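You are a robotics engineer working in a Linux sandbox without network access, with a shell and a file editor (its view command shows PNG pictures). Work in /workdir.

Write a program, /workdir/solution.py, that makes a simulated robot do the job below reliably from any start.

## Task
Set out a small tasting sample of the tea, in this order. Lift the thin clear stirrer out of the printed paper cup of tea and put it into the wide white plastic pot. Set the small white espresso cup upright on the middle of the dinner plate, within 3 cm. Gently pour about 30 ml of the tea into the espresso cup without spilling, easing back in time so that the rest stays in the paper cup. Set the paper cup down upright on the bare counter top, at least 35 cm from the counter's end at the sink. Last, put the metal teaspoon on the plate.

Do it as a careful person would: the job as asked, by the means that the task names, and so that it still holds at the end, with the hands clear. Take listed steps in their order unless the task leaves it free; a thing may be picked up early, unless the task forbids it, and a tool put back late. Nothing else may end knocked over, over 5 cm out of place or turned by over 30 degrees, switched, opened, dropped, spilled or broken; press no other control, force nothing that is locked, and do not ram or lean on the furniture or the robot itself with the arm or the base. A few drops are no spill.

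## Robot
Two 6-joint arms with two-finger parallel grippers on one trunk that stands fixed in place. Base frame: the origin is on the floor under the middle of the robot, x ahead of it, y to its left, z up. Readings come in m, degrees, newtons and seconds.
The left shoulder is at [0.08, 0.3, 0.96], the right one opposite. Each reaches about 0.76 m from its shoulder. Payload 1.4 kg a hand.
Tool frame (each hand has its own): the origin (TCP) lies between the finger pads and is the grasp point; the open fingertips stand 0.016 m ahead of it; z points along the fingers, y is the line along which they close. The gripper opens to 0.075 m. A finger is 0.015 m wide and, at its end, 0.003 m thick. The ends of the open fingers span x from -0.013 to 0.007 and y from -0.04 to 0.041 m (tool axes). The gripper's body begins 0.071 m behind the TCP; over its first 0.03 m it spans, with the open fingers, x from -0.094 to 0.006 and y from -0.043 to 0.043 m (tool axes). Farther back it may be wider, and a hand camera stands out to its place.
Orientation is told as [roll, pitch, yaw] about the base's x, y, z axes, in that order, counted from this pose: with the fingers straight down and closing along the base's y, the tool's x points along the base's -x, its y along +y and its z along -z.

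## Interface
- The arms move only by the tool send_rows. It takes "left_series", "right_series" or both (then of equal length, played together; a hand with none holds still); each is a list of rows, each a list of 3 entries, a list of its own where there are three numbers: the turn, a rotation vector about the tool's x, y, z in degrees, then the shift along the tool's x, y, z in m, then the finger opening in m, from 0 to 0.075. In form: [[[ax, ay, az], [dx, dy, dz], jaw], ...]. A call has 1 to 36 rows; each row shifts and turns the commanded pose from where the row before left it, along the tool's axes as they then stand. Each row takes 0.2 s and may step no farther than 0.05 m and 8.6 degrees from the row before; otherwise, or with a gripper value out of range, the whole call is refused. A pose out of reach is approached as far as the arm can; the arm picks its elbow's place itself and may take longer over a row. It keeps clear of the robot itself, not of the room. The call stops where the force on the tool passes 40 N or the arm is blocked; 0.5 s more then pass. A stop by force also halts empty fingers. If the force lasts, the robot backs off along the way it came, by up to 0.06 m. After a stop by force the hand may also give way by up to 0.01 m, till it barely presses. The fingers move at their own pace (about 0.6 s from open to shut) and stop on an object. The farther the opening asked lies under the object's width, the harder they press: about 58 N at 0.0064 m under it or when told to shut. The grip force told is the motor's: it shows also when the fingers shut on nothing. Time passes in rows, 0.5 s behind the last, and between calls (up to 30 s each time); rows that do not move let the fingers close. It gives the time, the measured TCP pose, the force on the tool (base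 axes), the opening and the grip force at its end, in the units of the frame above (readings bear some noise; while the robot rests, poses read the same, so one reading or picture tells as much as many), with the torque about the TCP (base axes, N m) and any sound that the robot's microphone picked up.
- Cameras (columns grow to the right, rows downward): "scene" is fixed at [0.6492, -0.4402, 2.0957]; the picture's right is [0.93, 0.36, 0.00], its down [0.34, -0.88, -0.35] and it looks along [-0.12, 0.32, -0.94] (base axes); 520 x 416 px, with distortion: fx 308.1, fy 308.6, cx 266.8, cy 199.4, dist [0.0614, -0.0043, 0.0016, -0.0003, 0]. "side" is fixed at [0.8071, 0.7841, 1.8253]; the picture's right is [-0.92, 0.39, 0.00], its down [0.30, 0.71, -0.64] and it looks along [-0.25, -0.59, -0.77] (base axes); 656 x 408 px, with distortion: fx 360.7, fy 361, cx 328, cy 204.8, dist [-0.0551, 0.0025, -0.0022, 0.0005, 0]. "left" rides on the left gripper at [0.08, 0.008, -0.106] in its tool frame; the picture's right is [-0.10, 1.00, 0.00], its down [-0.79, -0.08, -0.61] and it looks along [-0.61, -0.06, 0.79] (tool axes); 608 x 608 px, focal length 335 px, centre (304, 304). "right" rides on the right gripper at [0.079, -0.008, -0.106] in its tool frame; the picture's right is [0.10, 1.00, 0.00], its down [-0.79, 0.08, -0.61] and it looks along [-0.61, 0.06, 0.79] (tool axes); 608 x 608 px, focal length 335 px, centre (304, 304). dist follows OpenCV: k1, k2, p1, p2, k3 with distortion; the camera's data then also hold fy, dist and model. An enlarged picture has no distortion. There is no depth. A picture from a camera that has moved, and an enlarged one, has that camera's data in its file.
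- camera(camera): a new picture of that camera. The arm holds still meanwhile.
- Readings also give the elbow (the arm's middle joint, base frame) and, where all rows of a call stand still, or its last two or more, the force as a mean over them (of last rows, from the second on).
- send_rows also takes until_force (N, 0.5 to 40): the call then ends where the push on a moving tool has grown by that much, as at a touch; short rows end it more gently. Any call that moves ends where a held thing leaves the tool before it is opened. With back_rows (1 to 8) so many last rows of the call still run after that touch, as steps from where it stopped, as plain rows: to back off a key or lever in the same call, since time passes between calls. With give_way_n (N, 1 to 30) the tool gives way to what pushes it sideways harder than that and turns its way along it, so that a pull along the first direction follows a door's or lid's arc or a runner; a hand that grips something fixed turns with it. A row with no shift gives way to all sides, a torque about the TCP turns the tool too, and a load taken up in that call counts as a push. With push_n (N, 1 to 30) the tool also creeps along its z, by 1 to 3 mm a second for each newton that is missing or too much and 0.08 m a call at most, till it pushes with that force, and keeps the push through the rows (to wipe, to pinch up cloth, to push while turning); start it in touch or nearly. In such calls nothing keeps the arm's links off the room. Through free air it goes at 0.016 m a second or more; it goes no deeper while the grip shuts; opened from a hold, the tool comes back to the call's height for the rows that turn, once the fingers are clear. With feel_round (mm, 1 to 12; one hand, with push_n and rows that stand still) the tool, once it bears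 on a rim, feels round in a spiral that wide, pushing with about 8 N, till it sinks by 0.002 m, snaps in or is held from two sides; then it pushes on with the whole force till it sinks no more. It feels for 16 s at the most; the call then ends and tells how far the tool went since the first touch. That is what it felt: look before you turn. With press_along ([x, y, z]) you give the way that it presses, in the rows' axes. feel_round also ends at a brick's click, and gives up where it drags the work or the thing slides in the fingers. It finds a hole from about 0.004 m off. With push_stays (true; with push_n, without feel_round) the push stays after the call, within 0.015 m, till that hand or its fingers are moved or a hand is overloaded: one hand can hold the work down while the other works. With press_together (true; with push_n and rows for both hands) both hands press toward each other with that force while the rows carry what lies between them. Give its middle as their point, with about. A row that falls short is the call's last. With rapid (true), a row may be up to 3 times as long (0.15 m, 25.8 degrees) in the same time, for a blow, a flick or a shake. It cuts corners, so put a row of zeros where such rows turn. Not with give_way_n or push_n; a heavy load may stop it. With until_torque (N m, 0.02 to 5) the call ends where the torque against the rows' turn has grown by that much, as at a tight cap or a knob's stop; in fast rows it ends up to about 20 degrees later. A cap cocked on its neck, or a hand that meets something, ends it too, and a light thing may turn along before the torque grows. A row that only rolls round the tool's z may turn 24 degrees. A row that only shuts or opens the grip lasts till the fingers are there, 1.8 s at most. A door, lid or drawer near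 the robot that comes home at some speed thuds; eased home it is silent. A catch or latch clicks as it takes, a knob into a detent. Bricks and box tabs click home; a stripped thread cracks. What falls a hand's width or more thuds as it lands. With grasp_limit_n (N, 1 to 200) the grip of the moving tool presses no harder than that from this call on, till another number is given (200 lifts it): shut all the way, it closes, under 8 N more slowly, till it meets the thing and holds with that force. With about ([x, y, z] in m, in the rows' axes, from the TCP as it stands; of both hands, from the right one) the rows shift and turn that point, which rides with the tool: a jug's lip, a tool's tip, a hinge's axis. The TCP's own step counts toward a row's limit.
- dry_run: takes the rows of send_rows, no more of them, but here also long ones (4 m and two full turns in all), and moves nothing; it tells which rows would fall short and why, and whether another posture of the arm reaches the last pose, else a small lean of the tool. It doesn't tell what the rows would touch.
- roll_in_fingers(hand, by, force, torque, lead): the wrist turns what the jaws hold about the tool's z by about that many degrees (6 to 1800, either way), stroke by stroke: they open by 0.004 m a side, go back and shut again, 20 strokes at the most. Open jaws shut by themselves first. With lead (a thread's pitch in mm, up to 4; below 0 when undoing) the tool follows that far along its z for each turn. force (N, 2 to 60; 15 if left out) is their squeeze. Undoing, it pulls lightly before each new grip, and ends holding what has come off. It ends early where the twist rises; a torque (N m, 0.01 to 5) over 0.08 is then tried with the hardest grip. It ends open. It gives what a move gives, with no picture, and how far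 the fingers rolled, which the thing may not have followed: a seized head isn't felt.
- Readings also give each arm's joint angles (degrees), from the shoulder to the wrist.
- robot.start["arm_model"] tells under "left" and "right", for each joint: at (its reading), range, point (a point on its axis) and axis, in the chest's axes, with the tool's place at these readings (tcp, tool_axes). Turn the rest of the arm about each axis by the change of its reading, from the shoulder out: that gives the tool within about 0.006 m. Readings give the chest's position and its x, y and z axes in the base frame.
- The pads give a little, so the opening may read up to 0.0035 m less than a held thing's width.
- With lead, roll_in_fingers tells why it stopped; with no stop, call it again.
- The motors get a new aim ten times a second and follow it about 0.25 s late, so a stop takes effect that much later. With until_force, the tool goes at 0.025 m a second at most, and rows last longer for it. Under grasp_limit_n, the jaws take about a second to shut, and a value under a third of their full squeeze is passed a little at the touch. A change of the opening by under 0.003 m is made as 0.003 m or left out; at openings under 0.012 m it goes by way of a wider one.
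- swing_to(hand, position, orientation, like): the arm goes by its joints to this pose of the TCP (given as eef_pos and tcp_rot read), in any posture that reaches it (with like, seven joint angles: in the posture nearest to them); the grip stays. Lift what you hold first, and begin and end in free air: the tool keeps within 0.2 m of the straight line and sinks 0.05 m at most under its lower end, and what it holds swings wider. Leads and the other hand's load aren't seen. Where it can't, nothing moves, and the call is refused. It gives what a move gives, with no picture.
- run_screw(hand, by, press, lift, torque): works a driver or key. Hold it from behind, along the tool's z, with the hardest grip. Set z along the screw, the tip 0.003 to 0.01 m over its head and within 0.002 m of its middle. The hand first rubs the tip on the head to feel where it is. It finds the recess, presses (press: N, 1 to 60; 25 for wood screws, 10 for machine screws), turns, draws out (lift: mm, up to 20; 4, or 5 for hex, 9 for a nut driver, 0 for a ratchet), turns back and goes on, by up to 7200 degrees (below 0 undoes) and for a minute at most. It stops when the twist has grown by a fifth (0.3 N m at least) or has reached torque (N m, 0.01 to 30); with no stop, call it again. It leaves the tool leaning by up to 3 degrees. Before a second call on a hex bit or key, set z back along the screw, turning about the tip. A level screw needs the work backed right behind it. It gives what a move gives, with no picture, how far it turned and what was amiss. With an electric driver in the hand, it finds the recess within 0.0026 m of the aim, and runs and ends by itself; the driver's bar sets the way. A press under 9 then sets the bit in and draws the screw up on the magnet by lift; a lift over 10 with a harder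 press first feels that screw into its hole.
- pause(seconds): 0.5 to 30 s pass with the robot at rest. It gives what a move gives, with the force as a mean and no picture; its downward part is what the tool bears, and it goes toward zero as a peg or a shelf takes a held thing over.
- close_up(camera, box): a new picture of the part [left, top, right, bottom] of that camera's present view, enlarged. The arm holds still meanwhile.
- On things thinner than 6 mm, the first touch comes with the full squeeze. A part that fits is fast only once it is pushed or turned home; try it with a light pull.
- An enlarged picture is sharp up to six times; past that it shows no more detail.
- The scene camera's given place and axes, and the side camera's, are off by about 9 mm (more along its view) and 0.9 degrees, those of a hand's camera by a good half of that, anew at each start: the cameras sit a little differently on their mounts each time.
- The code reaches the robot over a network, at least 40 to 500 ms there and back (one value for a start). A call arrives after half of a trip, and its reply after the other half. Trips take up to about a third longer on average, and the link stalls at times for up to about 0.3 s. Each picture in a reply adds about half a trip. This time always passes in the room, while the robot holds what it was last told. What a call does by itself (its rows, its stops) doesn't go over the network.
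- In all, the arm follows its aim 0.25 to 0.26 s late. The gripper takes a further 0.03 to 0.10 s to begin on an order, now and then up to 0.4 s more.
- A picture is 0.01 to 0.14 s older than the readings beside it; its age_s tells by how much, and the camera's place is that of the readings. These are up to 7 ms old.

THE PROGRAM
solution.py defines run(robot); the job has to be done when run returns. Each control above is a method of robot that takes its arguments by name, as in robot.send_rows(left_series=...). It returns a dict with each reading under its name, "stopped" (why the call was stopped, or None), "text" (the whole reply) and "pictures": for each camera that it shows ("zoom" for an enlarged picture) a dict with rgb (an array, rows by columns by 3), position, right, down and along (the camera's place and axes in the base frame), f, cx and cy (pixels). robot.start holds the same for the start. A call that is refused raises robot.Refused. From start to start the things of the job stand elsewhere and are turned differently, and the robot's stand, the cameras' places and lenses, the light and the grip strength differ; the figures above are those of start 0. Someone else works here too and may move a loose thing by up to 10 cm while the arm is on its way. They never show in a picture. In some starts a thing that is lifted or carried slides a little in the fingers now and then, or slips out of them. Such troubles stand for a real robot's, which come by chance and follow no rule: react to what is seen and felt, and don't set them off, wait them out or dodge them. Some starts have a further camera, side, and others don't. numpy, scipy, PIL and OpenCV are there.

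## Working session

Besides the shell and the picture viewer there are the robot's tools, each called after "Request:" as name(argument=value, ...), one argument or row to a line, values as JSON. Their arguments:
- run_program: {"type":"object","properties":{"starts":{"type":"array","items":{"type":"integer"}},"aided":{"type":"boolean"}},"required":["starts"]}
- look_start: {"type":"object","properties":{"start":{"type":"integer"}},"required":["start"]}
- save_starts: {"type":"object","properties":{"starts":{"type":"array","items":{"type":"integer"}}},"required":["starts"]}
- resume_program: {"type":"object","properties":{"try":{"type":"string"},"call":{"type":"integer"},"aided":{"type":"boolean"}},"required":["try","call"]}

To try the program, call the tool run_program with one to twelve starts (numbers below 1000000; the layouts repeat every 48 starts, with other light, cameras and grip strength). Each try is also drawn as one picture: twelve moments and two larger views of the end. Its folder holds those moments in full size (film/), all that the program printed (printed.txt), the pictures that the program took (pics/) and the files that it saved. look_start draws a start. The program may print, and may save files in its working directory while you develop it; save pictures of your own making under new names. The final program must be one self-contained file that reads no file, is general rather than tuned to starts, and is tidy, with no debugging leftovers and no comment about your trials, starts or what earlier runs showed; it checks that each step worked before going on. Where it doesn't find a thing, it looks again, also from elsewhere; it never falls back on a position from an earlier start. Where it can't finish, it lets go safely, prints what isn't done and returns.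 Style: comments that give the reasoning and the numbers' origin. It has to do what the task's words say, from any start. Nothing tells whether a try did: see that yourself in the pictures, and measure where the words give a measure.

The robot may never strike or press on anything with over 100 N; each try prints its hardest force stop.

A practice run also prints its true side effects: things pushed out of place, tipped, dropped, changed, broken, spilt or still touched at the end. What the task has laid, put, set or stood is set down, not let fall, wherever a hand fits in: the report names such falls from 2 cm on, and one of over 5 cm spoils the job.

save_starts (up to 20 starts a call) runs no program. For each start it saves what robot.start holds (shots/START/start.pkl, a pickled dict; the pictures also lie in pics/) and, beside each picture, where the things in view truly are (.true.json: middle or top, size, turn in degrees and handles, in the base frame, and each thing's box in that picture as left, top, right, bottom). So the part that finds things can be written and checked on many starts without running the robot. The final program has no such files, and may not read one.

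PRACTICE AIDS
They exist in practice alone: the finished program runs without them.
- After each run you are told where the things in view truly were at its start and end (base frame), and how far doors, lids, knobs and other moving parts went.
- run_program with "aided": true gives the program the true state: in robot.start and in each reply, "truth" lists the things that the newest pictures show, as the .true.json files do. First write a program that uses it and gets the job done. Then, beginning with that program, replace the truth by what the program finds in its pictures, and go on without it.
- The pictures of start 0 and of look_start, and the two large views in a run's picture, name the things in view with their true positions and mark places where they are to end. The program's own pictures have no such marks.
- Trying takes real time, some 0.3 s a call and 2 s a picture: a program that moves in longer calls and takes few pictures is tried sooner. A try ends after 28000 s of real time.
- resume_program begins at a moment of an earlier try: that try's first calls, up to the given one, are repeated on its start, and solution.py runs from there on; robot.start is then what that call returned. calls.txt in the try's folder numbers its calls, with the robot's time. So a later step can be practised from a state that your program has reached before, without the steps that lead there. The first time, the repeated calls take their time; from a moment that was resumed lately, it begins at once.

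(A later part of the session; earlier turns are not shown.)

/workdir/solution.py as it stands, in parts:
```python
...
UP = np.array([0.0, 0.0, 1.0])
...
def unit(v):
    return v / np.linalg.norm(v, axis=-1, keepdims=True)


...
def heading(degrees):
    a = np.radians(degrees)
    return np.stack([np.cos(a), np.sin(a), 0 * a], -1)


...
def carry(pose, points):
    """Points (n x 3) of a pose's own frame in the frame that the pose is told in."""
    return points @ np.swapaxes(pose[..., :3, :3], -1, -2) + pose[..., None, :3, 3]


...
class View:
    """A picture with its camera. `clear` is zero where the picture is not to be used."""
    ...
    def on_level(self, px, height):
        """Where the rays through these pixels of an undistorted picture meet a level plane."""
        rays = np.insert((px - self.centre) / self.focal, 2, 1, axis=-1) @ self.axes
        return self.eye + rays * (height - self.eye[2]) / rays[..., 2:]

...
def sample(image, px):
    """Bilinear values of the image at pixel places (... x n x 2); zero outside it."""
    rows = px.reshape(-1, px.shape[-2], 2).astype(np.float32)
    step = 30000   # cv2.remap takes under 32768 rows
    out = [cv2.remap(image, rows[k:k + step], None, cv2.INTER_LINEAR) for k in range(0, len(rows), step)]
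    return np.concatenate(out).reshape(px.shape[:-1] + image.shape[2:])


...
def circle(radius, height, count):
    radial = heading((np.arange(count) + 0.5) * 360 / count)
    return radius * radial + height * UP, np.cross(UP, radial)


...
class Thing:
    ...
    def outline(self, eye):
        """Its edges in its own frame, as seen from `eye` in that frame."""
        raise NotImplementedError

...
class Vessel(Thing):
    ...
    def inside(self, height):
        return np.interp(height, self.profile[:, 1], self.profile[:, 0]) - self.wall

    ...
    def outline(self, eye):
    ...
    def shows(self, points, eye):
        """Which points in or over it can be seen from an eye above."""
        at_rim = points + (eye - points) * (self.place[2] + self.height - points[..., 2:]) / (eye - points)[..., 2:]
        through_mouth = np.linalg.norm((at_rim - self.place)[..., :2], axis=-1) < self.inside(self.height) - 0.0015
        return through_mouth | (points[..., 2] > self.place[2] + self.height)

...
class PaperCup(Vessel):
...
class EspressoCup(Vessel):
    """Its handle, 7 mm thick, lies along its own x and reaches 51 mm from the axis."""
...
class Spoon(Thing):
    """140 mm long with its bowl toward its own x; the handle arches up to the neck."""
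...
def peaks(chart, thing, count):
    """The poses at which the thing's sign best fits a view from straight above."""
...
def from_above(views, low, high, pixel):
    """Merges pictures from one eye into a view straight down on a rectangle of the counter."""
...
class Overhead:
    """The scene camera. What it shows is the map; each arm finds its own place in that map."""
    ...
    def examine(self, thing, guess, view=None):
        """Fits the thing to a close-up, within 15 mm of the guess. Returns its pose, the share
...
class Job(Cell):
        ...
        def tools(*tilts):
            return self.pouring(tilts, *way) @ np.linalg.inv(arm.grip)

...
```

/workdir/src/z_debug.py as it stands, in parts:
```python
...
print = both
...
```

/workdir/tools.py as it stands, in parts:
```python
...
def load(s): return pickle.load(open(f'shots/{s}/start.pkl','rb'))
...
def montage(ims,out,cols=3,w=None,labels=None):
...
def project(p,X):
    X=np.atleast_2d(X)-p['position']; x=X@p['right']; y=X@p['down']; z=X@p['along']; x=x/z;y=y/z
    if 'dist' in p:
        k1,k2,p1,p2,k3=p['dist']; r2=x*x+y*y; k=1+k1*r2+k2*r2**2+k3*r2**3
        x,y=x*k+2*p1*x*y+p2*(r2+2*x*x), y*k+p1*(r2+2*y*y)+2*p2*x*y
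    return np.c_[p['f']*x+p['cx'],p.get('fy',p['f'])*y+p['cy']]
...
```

View /workdir/pics/m.jpg

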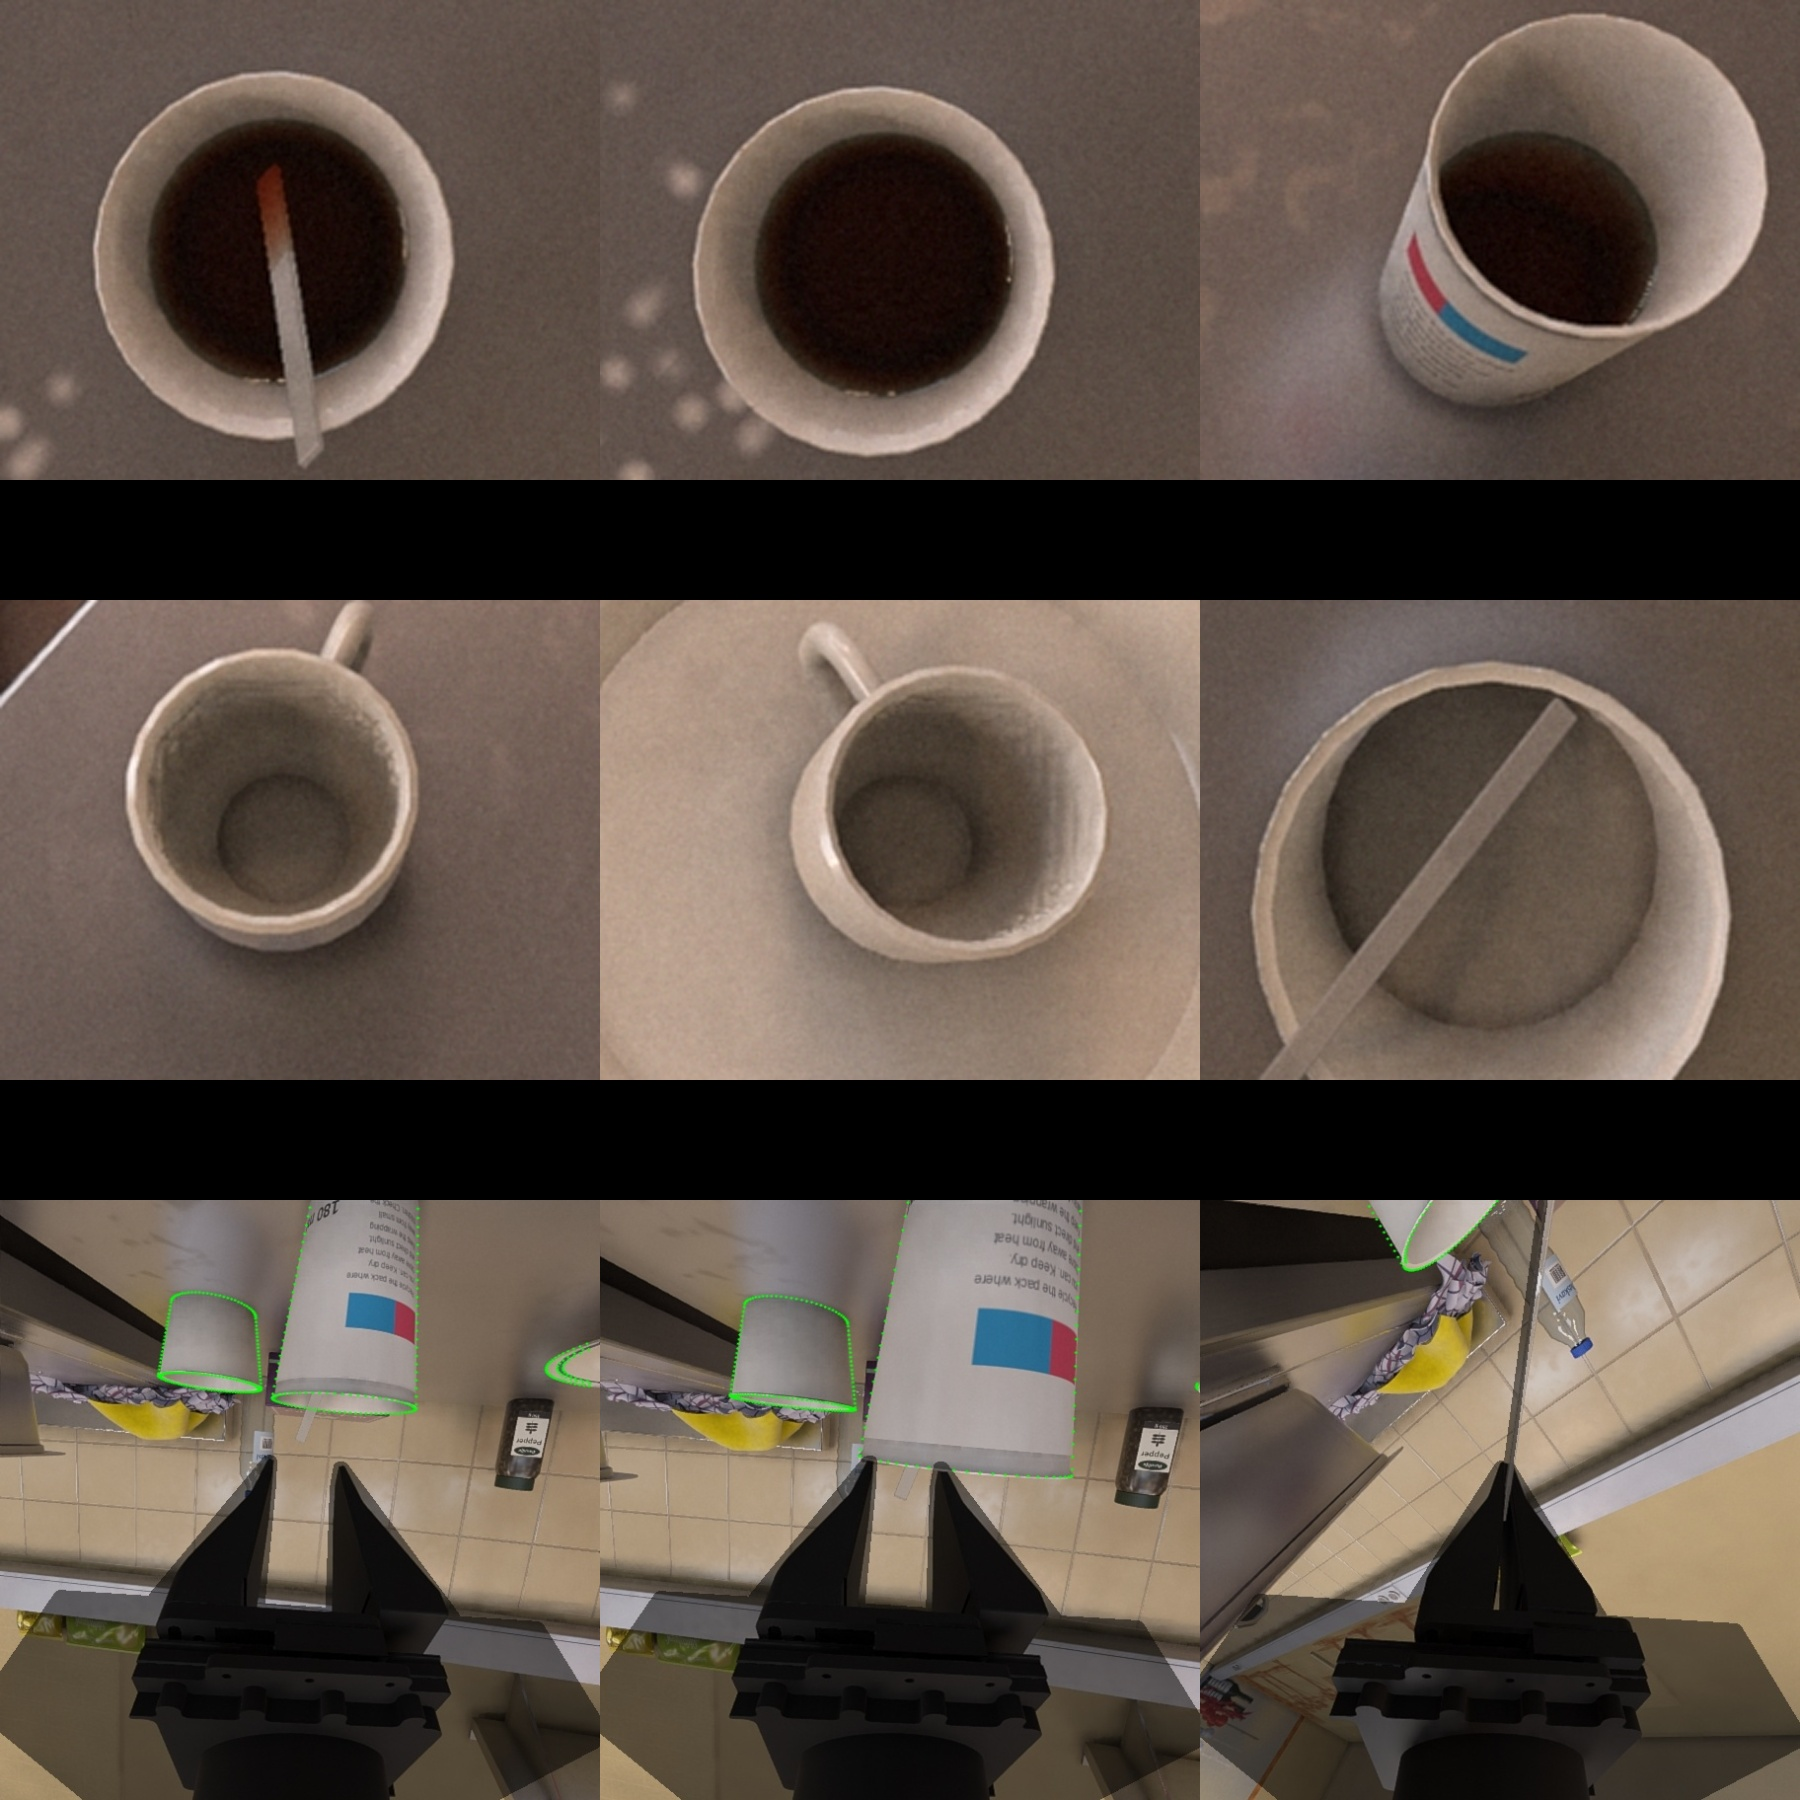

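```bash
cd /workdir && ls runs/007_start1 runs/007_start49 | head -20; python - <<'EOF'
import pickle
for r in ('007_start1','007_start49'):
    L=pickle.load(open(f'runs/{r}/log.pkl','rb'))
    print(r,[(i,e[0],e[1].get('camera'),e[1].get('box')) for i,e in enumerate(L) if e[0]=='close_up' and e[1].get('camera')=='scene'])
EOF
grep -v "^[0-9]* t=" runs/008_start3/trace.txt | cut -c1-150 | grep -v "examine dinner\|examine plastic\|examine espr\|examine tea" | head -60
```

```text
runs/007_start1:
calls.txt
dbg_003_sight.jpg
dbg_005_sight.jpg
dbg_007_sight.jpg
dbg_027_sight.jpg
dbg_030_sight.jpg
dbg_033_grip.jpg
dbg_035_grip.jpg
dbg_037_grip.jpg
dbg_037_sight.jpg
dbg_040_sight.jpg
dbg_050_sight.jpg
dbg_055_sight.jpg
dbg_058_sight.jpg
dbg_061_grip.jpg
dbg_065_grip.jpg
dbg_068_grip.jpg
dbg_068_sight.jpg
dbg_070_grip.jpg
007_start1 [(0, 'close_up', 'scene', [342, 92, 428, 161]), (13, 'close_up', 'scene', [343, 89, 430, 159]), (20, 'close_up', 'scene', [341, 43, 428, 112]), (24, 'close_up', 'scene', [341, 43, 428, 112]), (52, 'close_up', 'scene', [264, 99, 350, 169]), (62, 'close_up', 'scene', [343, 89, 430, 159]), (71, 'close_up', 'scene', [264, 97, 351, 167]), (74, 'close_up', 'scene', [264, 97, 351, 167]), (77, 'close_up', 'scene', [264, 97, 351, 167]), (80, 'close_up', 'scene', [264, 97, 351, 167]), (83, 'close_up', 'scene', [264, 97, 351, 167]), (87, 'close_up', 'scene', [264, 97, 351, 167]), (91, 'close_up', 'scene', [264, 97, 351, 167]), (93, 'close_up', 'scene', [264, 97, 351, 167]), (106, 'close_up', 'scene', [305, 132, 391, 201]), (107, 'close_up', 'scene', [264, 99, 350, 169])]
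007_start49 [(0, 'close_up', 'scene', [227, 268, 313, 338]), (13, 'close_up', 'scene', [227, 270, 313, 339]), (20, 'close_up', 'scene', [259, 294, 346, 363]), (24, 'close_up', 'scene', [259, 294, 346, 363]), (55, 'close_up', 'scene', [253, 216, 340, 285]), (65, 'close_up', 'scene', [227, 270, 313, 339]), (74, 'close_up', 'scene', [254, 216, 340, 286]), (77, 'close_up', 'scene', [254, 216, 340, 286]), (80, 'close_up', 'scene', [254, 216, 340, 286]), (83, 'close_up', 'scene', [254, 216, 340, 286]), (86, 'close_up', 'scene', [254, 216, 340, 286]), (90, 'close_up', 'scene', [254, 216, 340, 286]), (94, 'close_up', 'scene', [254, 216, 340, 286]), (96, 'close_up', 'scene', [254, 216, 340, 286]), (109, 'close_up', 'scene', [216, 226, 303, 295]), (110, 'close_up', 'scene', [253, 216, 340, 285])]
  4 peak dinner plate 0.83 [ 0.7219 -0.1992  0.85  ] 0.0
  8 peak plastic pot 0.88 [ 0.7237 -0.621   0.85  ] 0.0
  10 peak paper cup 0.85 [ 0.7264 -0.6114  0.85  ] 0.0
  10 peak paper cup 0.75 [ 0.5731 -0.5046  0.85  ] 0.0
  11 examine paper cup 0.78 [ 0.5667 -0.5027  0.85  ] -0.0
  12 peak espresso cup 0.9 [ 0.7279 -0.6154  0.85  ] 0.0
  12 peak espresso cup 0.79 [ 0.4556 -0.3097  0.85  ] 0.0
  20 peak teaspoon 0.57 [ 0.8416 -0.5395  0.85  ] -84.0
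  21 peak teaspoon 0.55 [ 0.5528 -0.5931  0.85  ] 6.0
  23 stirrer in paper cup 0.65 lean -41.0 32.0
  23 stirrer in plastic pot -0.02 lean 94.0 51.0
  map tea 66.0 sample 64.9 handle -172.0 front/end 0.333 -0.702 real 68
  25 sight dinner plate 0.99 offset [17.1 -3.2  3.9] twist [ 0.6 -0.6  2.7]
  plan stirrer right 0.69 az -34.0 pitch 35.0
  27 sight paper cup 0.83 offset [16.  -3.2  2.8] twist [ 0.1 -0.6  2.3]
  29 sight paper cup 0.83 offset [13.4 -1.1  3.3] twist [ 0.2 -0.5  2.2]
  32 sight paper cup 0.83 offset [15.8 -2.8  2.1] twist [0.2 0.1 2.3]
  36 sight plastic pot 0.92 offset [14.8 -2.6  3.3] twist [-0.1  0.6  2.4]
  47 examine paper cup 0.78 [ 0.5667 -0.5027  0.85  ] -0.0
  50 stirrer in paper cup 0.28 lean 14.0 17.0
  50 stirrer in plastic pot 0.61 lean 84.0 46.0
  map tea 62.7 sample 85.8 handle -172.0 front/end 0.333 -0.702 real 192
  plan espresso cup right 0.25 az 2.0 pitch 37.0
  52 sight espresso cup 0.92 offset [17. -4.  4.] twist [ 0.7 -0.6  2.4]
  54 sight espresso cup 0.81 offset [18.7 -3.8  3.2] twist [ 0.9 -1.   2.6]
  56 sight espresso cup 0.78 offset [18.5 -4.7  3.1] twist [ 0.3 -1.1  2.2]
  60 grip espresso cup 0.84 [-0.1  0.2  0.3] [-0.1  0.2  0.2]
  62 grip espresso cup 0.91 [0.1 0.2 0.1] [ 0.1  0.2 -0.1]
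  62 sight dinner plate 0.95 offset [17.7 -6.   2.3] twist [ 0.4 -0.6  2.1]
  64 grip espresso cup 0.81 [ 0.1 -0.2 -0.2] [-0.1  0.2  0.1]
  64 sight dinner plate 0.83 offset [18.2 -5.3  1.9] twist [ 0.4 -0.3  2.1]
  74 examine paper cup 0.78 [ 0.5667 -0.5027  0.85  ] -0.0
  77 stirrer in paper cup 0.28 lean 8.0 17.0
  77 stirrer in plastic pot 0.61 lean 84.0 46.0
  map tea 62.7 sample 67.5 handle -160.0 front/end 0.333 -0.702 real 313
  79 sight paper cup 0.85 offset [13.8 -4.7  3.4] twist [ 0.4 -0.6  2.6]
  81 sight paper cup 0.86 offset [14.2 -4.7  3.2] twist [ 0.3 -0.6  2.7]
  83 sight paper cup 0.79 offset [14.4 -4.6  2.8] twist [ 0.3 -0.7  2.6]
  87 grip paper cup 0.77 [-0.3 -0.   0.2] [ 0.  -0.7 -0. ]
  89 grip paper cup 0.81 [ 0.1 -0.1 -0.1] [ 0.  -0.   0.1]
  98 examine paper cup 0.82 [ 0.5437 -0.0626  0.85  ] 26.0
  101 stirrer in paper cup 0.76 lean -52.0 17.0
  101 stirrer in plastic pot 0.59 lean 87.0 51.0
  map tea 70.2 sample 55.1 handle -162.0 front/end 0.333 -0.702 real 415
  plan stirrer right 0.97 az -22.0 pitch 35.0
  103 sight paper cup 0.79 offset [20.2 -4.6  2. ] twist [ 0.2 -1.   2.3]
  105 sight paper cup 0.87 offset [18.4 -2.4  2.9] twist [ 0.  -0.9  2.1]
  108 sight paper cup 0.88 offset [18.  -2.9  2.4] twist [ 0.1 -0.8  2.1]
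While trying to put the stirrer into the pot: the fingers have missed the stirrer.
  117 examine paper cup 0.87 [ 0.5437 -0.0625  0.85  ] 26.0
  120 stirrer in paper cup 0.74 lean -30.0 17.0
  120 stirrer in plastic pot 0.6 lean 84.0 46.0
  map tea 70.2 sample 55.1 handle -162.0 front/end 0.333 -0.702 real 486
  plan stirrer right 0.61 az -15.0 pitch 35.0
  122 sight paper cup 0.9 offset [18.6 -4.1  2.9] twist [ 0.2 -0.8  2.2]
  124 sight paper cup 0.94 offset [17.7 -2.5  2.7] twist [ 0.  -0.8  2. ]
  127 sight paper cup 0.87 offset [17.6 -2.5  2.4] twist [ 0.2 -0.7  2. ]
While trying to put the stirrer into the pot: the fingers have missed the stirrer.
  136 examine paper cup 0.87 [ 0.5437 -0.0625  0.85  ] 26.0
  139 stirrer in paper cup 0.73 lean -30.0 17.0
```

```bash
cd /workdir && grep -E "^(33|34|35|109|110|111|128|129|130|84|85|86|57|58|59) t" runs/008_start3/trace.txt | cut -c1-200; cat > t.py <<'EOF'
import tools,lg,cv2,pickle
import solution as S
from solution import *
print=S._print
def fitlevel(view,v):
    lv=np.arange(.006,v.height-.004,.0004)[:,None,None,None]; dr=np.arange(-.004,.0021,.0001)[None,:,None,None]
    out=heading(np.arange(0,360,3.))
    edge=v.place+(v.inside(lv)+dr)*out+lv*UP
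    wet,dry=(sample(view.lab,view.project(edge+s*out)) for s in (-.0007,.0007))
    sh=v.shows(edge,view.eye)
    d=((dry-wet)[...,0]*sh).sum(-1)/(sh.sum(-1)+10)
    i,j=np.unravel_index(d.argmax(),d.shape)
    ang=np.degrees(np.arccos(unit(view.eye-v.place)[2]))
    e=edge[i,j]; w=sh[i,j]>0
    c=lambda s: sample(view.lab,view.project(e+s*out))[w].mean(0).round(1)
    return 'ang %.0f level %.4f dr %.4f r %.4f d %.1f arc %.2f'%(ang,lv.ravel()[i],dr.ravel()[j],v.inside(lv.ravel()[i])+dr.ravel()[j],d.max(),w.mean()),c(-.005),c(-.002),c(.002)
ims=[]
def one(p,thing,z=.85,shift=0):
    view=View(p); view.eye=view.eye+shift
    g=view.on_level(view.size/2,.89)
    ch=from_above([view],g[:2]-.09,g[:2]+.09,.001)
    guess=peaks(ch,thing,1)[0][1]; guess[2,3]=z
    pose,share,_=Overhead.examine(None,thing,guess,view); thing.pose=pose
    print(thing.name,round(share,2),*fitlevel(view,thing))
    u=view.project(thing.place+.04*UP).astype(int); ims.append(p['rgb'][max(u[1]-80,0):u[1]+80,max(u[0]-80,0):u[0]+80,::-1])
for run,cs,es in (('008_start1',[12],[14]),('008_start3',[11,47,98],[13,75]),('008_start4',[11,52,108],[13,82]),('007_start1',[0,106],[52,107]),('007_start49',[0,109],[55,110])):
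    L=lg.log(run); print(run)
    def P(n):
        p=dict(next(iter(L[n][2]['pictures'].values()))); 
        if p['rgb'].ndim<3: p['rgb']=cv2.imdecode(p['rgb'],1)
        return p
    for n in cs: one(P(n),PaperCup())
    for n in es: one(P(n),EspressoCup(),.855 if n>20 else .85)
tools.montage(ims,'pics/m.jpg',cols=7,w=260)
EOF
rm -f pics/m.jpg; python t.py
```

```text
33 t=45.9 r 1 [ 0.5936 -0.525   0.9512] [-2.7, -54.5, -30.3] F [-1.6, 1.3, 0.8] w 0.0 56.3 
34 t=48.8 r 11 [ 0.5946 -0.5259  1.0459] [-2.9, -53.9, -30.3] F [-5.0, 2.0, -3.1] w 0.0 56.6 
35 t=52.4 r 13 [ 0.6189 -0.566   1.0263] [-72.0, -42.1, 70.4] F [1.3, 0.0, 2.8] w 0.0 56.3 
57 t=87.6 r 3 [ 0.4463 -0.3079  0.8907] [-2.6, -52.0, 6.2] F [-4.2, -1.1, -0.2] w 0.0748 0.0 
58 t=89.8 r 1 [ 0.448  -0.3079  0.8919] [-2.8, -52.1, 5.8] F [-3.6, -0.3, 0.1] w 0.0601 16.6 
59 t=91.8 r 6 [ 0.4417 -0.3077  0.9191] [-2.4, -50.0, 5.5] F [-1.0, -0.7, -3.8] w 0.0601 15.7 
84 t=130.1 r 3 [ 0.5619 -0.5012  0.9033] [-4.1, -59.3, -17.4] F [-3.2, 0.9, 1.5] w 0.075 0.0 
85 t=132.5 r 1 [ 0.5618 -0.5009  0.903 ] [-4.0, -59.0, -17.6] F [-2.7, 0.6, 0.4] w 0.0576 12.3 
86 t=134.6 r 6 [ 0.5581 -0.4999  0.9252] [-3.7, -56.6, -17.9] F [0.0, 0.0, -3.0] w 0.0576 12.9 
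109 t=174.4 r 3 [ 0.5673 -0.0895  0.9645] [-2.0, -54.6, -19.4] F [-0.8, 0.5, 0.7] w 0.0297 0.1 
110 t=175.8 r 3 [ 0.5652 -0.0909  0.9605] [-2.9, -54.0, -18.6] F [-0.9, -1.2, 0.0] w 0.0297 0.0 
111 t=178.2 r 1 [ 0.5652 -0.0908  0.9601] [-2.9, -54.1, -18.5] F [-0.7, -0.1, 0.5] w 0.0 0.2 
128 t=206.7 r 3 [ 0.5743 -0.0803  0.9638] [-1.9, -54.5, -12.3] F [-2.4, -0.7, 0.3] w 0.0297 0.1 
129 t=208.1 r 3 [ 0.5743 -0.0809  0.9616] [-2.2, -54.4, -12.1] F [-4.2, -3.2, -0.3] w 0.0297 0.0 
130 t=210.4 r 1 [ 0.5745 -0.0806  0.9612] [-2.2, -54.4, -12.1] F [-1.3, -1.4, 1.1] w 0.0 0.1 
008_start1
paper cup 0.79 ang 27 level 0.0420 dr -0.0014 r 0.0266 d 11.0 arc 0.45 [14.4  5.7  8. ] [20.6  1.8  7.2] [41.   1.3  4.7]
espresso cup 0.99 ang 19 level 0.0512 dr -0.0014 r 0.0256 d 5.0 arc 0.57 [42.   1.2  7.1] [48.8  1.2  7.5] [64.4  1.1  7.5]
008_start3
paper cup 0.72 ang 15 level 0.0400 dr -0.0012 r 0.0266 d 12.3 arc 0.61 [10.2  6.5  6.6] [16.2  4.3  8.1] [42.8  2.1  5.5]
paper cup 0.7 ang 15 level 0.0372 dr -0.0007 r 0.0267 d 12.1 arc 0.59 [8.3 6.7 6.9] [15.   3.9  8. ] [42.6  2.1  5.5]
paper cup 0.76 ang 17 level 0.0368 dr -0.0007 r 0.0266 d 10.3 arc 0.56 [6.  4.9 4.8] [10.4  2.9  6. ] [32.6  1.8  4.9]
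espresso cup 0.97 ang 18 level 0.0512 dr -0.0014 r 0.0256 d 5.8 arc 0.57 [33.6  1.4  7.5] [39.8  1.9  8.4] [58.1  2.5 10.6]
espresso cup 0.9 ang 7 level 0.0512 dr -0.0012 r 0.0258 d 9.4 arc 0.59 [30.1  1.5  7.8] [36.8  1.8  8.4] [61.6  2.5  9.7]
008_start4
paper cup 0.84 ang 1 level 0.0228 dr 0.0019 r 0.0274 d 15.3 arc 1.00 [5.5 3.7 3. ] [11.   6.3  7.9] [43.5  4.9  8.7]
paper cup 0.84 ang 2 level 0.0388 dr -0.0008 r 0.0268 d 15.9 arc 1.00 [3.5 4.1 3. ] [9.3 6.6 7.8] [44.1  5.   8.7]
paper cup 0.75 ang 24 level 0.0424 dr -0.0020 r 0.0261 d 10.6 arc 0.50 [8.  6.8 7.2] [13.6  4.1  8.1] [35.5  4.2  7.7]
espresso cup 0.98 ang 12 level 0.0512 dr -0.0013 r 0.0257 d 5.9 arc 0.59 [33.1  3.6  9.9] [38.9  4.  10.4] [58.4  5.3 12.7]
espresso cup 0.85 ang 17 level 0.0512 dr -0.0012 r 0.0258 d 5.9 arc 0.54 [39.5  4.   8.9] [48.2  4.4  9.8] [64.2  4.9 10.5]
007_start1
paper cup 0.8 ang 27 level 0.0420 dr -0.0014 r 0.0266 d 12.3 arc 0.45 [17.9  6.5  9.5] [24.8  2.   8. ] [47.6  1.4  5. ]
paper cup 0.75 ang 19 level 0.0276 dr -0.0012 r 0.0250 d 15.5 arc 0.51 [9.9 6.  7.4] [15.8  2.9  7.7] [41.6  1.8  5.7]
espresso cup 0.76 ang 22 level 0.0512 dr -0.0015 r 0.0255 d 5.1 arc 0.57 [53.3  1.5  8.6] [60.6  1.4  8.4] [77.1  0.8  6.5]
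espresso cup 0.76 ang 22 level 0.0260 dr -0.0007 r 0.0242 d 14.3 arc 0.48 [24.6  6.7 14.5] [25.1  2.3 10.8] [51.1  1.2  8. ]
007_start49
paper cup 0.93 ang 17 level 0.0412 dr -0.0013 r 0.0266 d 13.1 arc 0.58 [11.9  5.5  6.6] [18.3  3.3  8.1] [47.4  1.5  5.8]
paper cup 0.98 ang 8 level 0.0280 dr -0.0019 r 0.0243 d 16.6 arc 1.00 [8.1 5.1 5.6] [11.6  3.8  6.8] [50.4  1.6  6.1]
espresso cup 0.83 ang 9 level 0.0512 dr -0.0014 r 0.0256 d 10.4 arc 0.65 [44.4  1.6  8.9] [53.7  1.5  9.2] [81.   1.1  7.1]
espresso cup 0.82 ang 9 level 0.0296 dr -0.0003 r 0.0249 d 17.5 arc 0.59 [20.2 10.3 15.2] [23.2  5.1 12.5] [64.   1.4  9. ]
```

```bash
cd /workdir && grep "teaspoon" runs/008_start3/trace.txt | head -5; cat > t.py <<'EOF'
import tools,lg,cv2,numpy as np
L=lg.log('008_start4'); r='runs/008_start4/'
L3=lg.log('008_start3')
def c(L,n): return lg.pic(L,n)['rgb'][:,52:468,::-1]
def d(f): return cv2.imread(f)[:,52:468]
ims=[c(L,21),d(r+'dbg_021_examine_teaspoon.jpg'),c(L3,22),d('runs/008_start3/dbg_022_examine_teaspoon.jpg'),c(L,183),d(r+'dbg_183_examine_teaspoon.jpg')]+[cv2.imread(r+'dbg_%d_sight_teaspoon.jpg'%a)[:416,96:512] for a in (113,115,125,127,157,159)]
tools.montage(ims,'pics/m.jpg',cols=4,w=500)
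EOF
rm -f pics/m.jpg; python t.py
```

```text
  20 peak teaspoon 0.57 [ 0.8416 -0.5395  0.85  ] -84.0
  21 examine teaspoon 0.36 [ 0.8388 -0.5415  0.85  ] -90.0
  21 peak teaspoon 0.55 [ 0.5528 -0.5931  0.85  ] 6.0
  22 examine teaspoon 0.8 [ 0.5499 -0.5927  0.85  ] 2.0
  49 examine teaspoon 0.78 [ 0.5502 -0.5929  0.85  ] 2.0
```

View /workdir/pics/m.jpg

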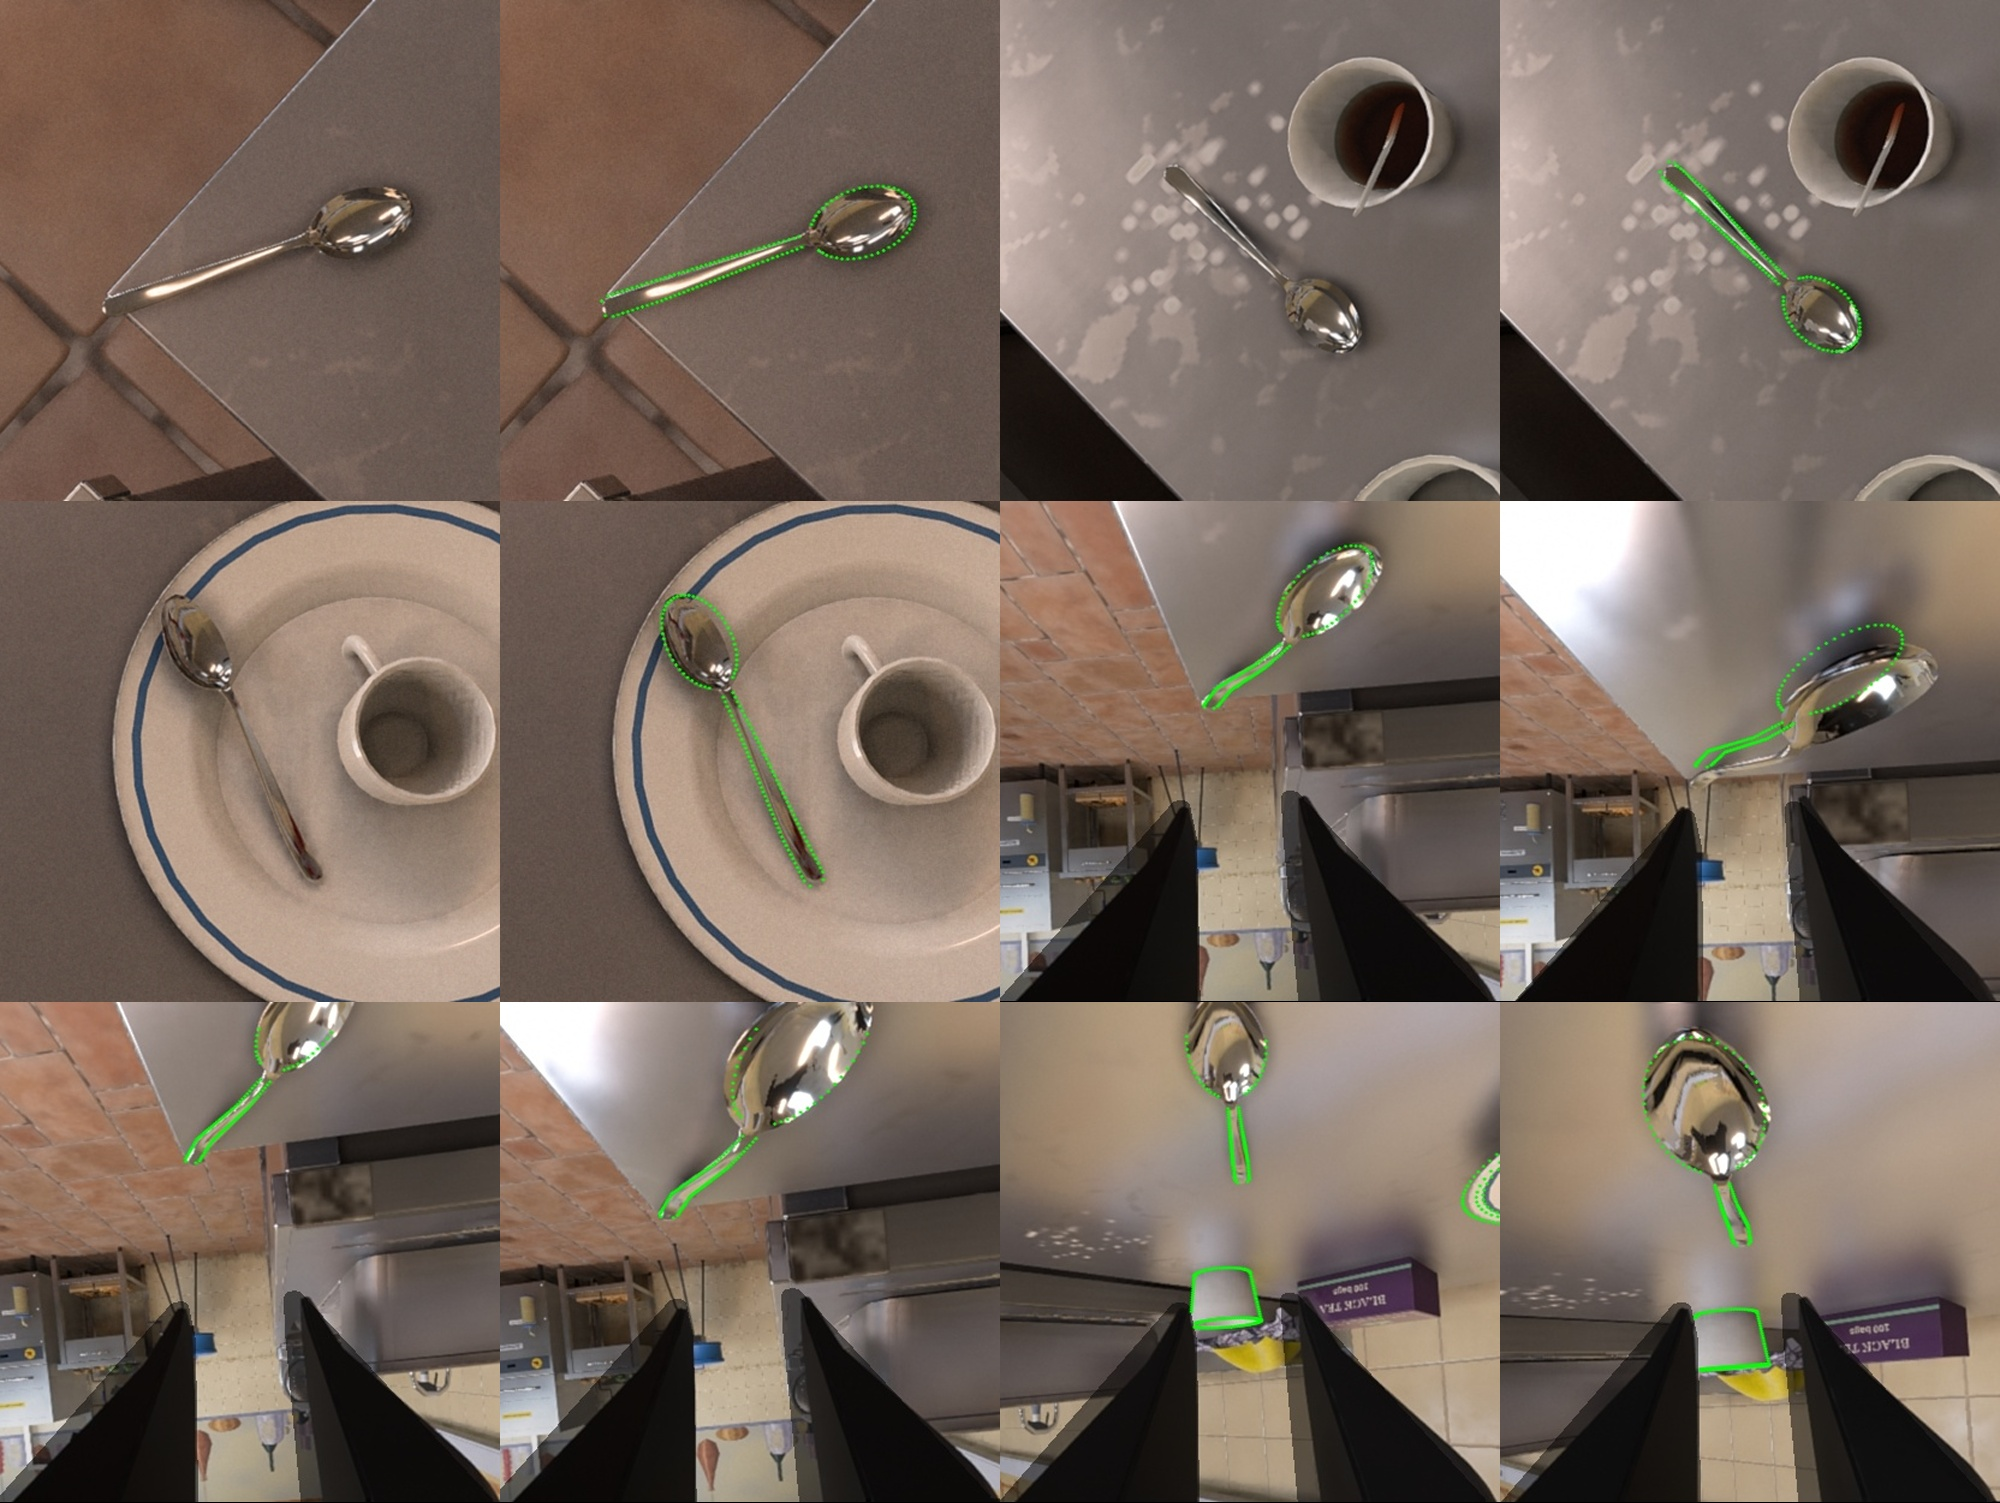

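```bash
cd /workdir && cat > t.py <<'EOF'
import tools,lg,cv2,re
import solution as S
from solution import *
print=S._print
ims=[]
for run,n in (('008_start1',20),('008_start3',22),('008_start4',21),('008_start4',154)):
    L=lg.log(run); v=View(lg.pic(L,n)); sp=Spoon()
    g=v.on_level(v.size/2,.88)
    ch=from_above([v],g[:2]-.12,g[:2]+.12,.001)
    guess=peaks(ch,sp,1)[0][1]
    pose,share,_=Overhead.examine(None,sp,guess,v); print(share,pose[:3,3],np.degrees(np.arccos(unit(v.eye-pose[:3,3])[2])), (pose[:3,:3].T@unit(v.eye-pose[:3,3])).round(2))
    x,y=np.meshgrid(np.arange(-.08,.08,.0001),np.arange(.02,-.02,-.0001))
    z=np.interp(x,[-.07,-.045,0,.022,.03,.07],[.003,.002,.011,.013,.011,.0075])
    P=carry(pose,np.dstack([x,y,z]).reshape(-1,3)).reshape(x.shape+(3,))
    im=cv2.remap(v.rgb[:,:,::-1],v.project(P).astype(np.float32),None,cv2.INTER_CUBIC)
    im=np.clip((im.astype(float)-30)*1.5,0,255).astype(np.uint8)
    for p in sp.outline(UP)[0]: cv2.circle(im,(int((p[0]+.08)*1e4),int((.02-p[1])*1e4)),2,(0,255,0),-1)
    for k in range(17): cv2.line(im,(k*100,0),(k*100,12),(0,255,255),1)
    ims.append(im)
tools.montage(ims,'pics/m.jpg',cols=1)
EOF
rm -f pics/m.jpg; python t.py
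```

```text
0.71363795 [ 0.37135922 -0.50898382  0.85      ] 26.582392238447003 [ 0.23 -0.38  0.89]
0.83073485 [ 0.54927014 -0.59550009  0.85      ] 18.276582121654155 [0.23 0.21 0.95]
0.6177681 [ 0.44194075 -0.23257318  0.85      ] 14.271569582234568 [ 0.23 -0.09  0.97]
0.8698838 [0.57792804 0.02620301 0.85      ] 6.841904946916615 [-0.12  0.02  0.99]
```

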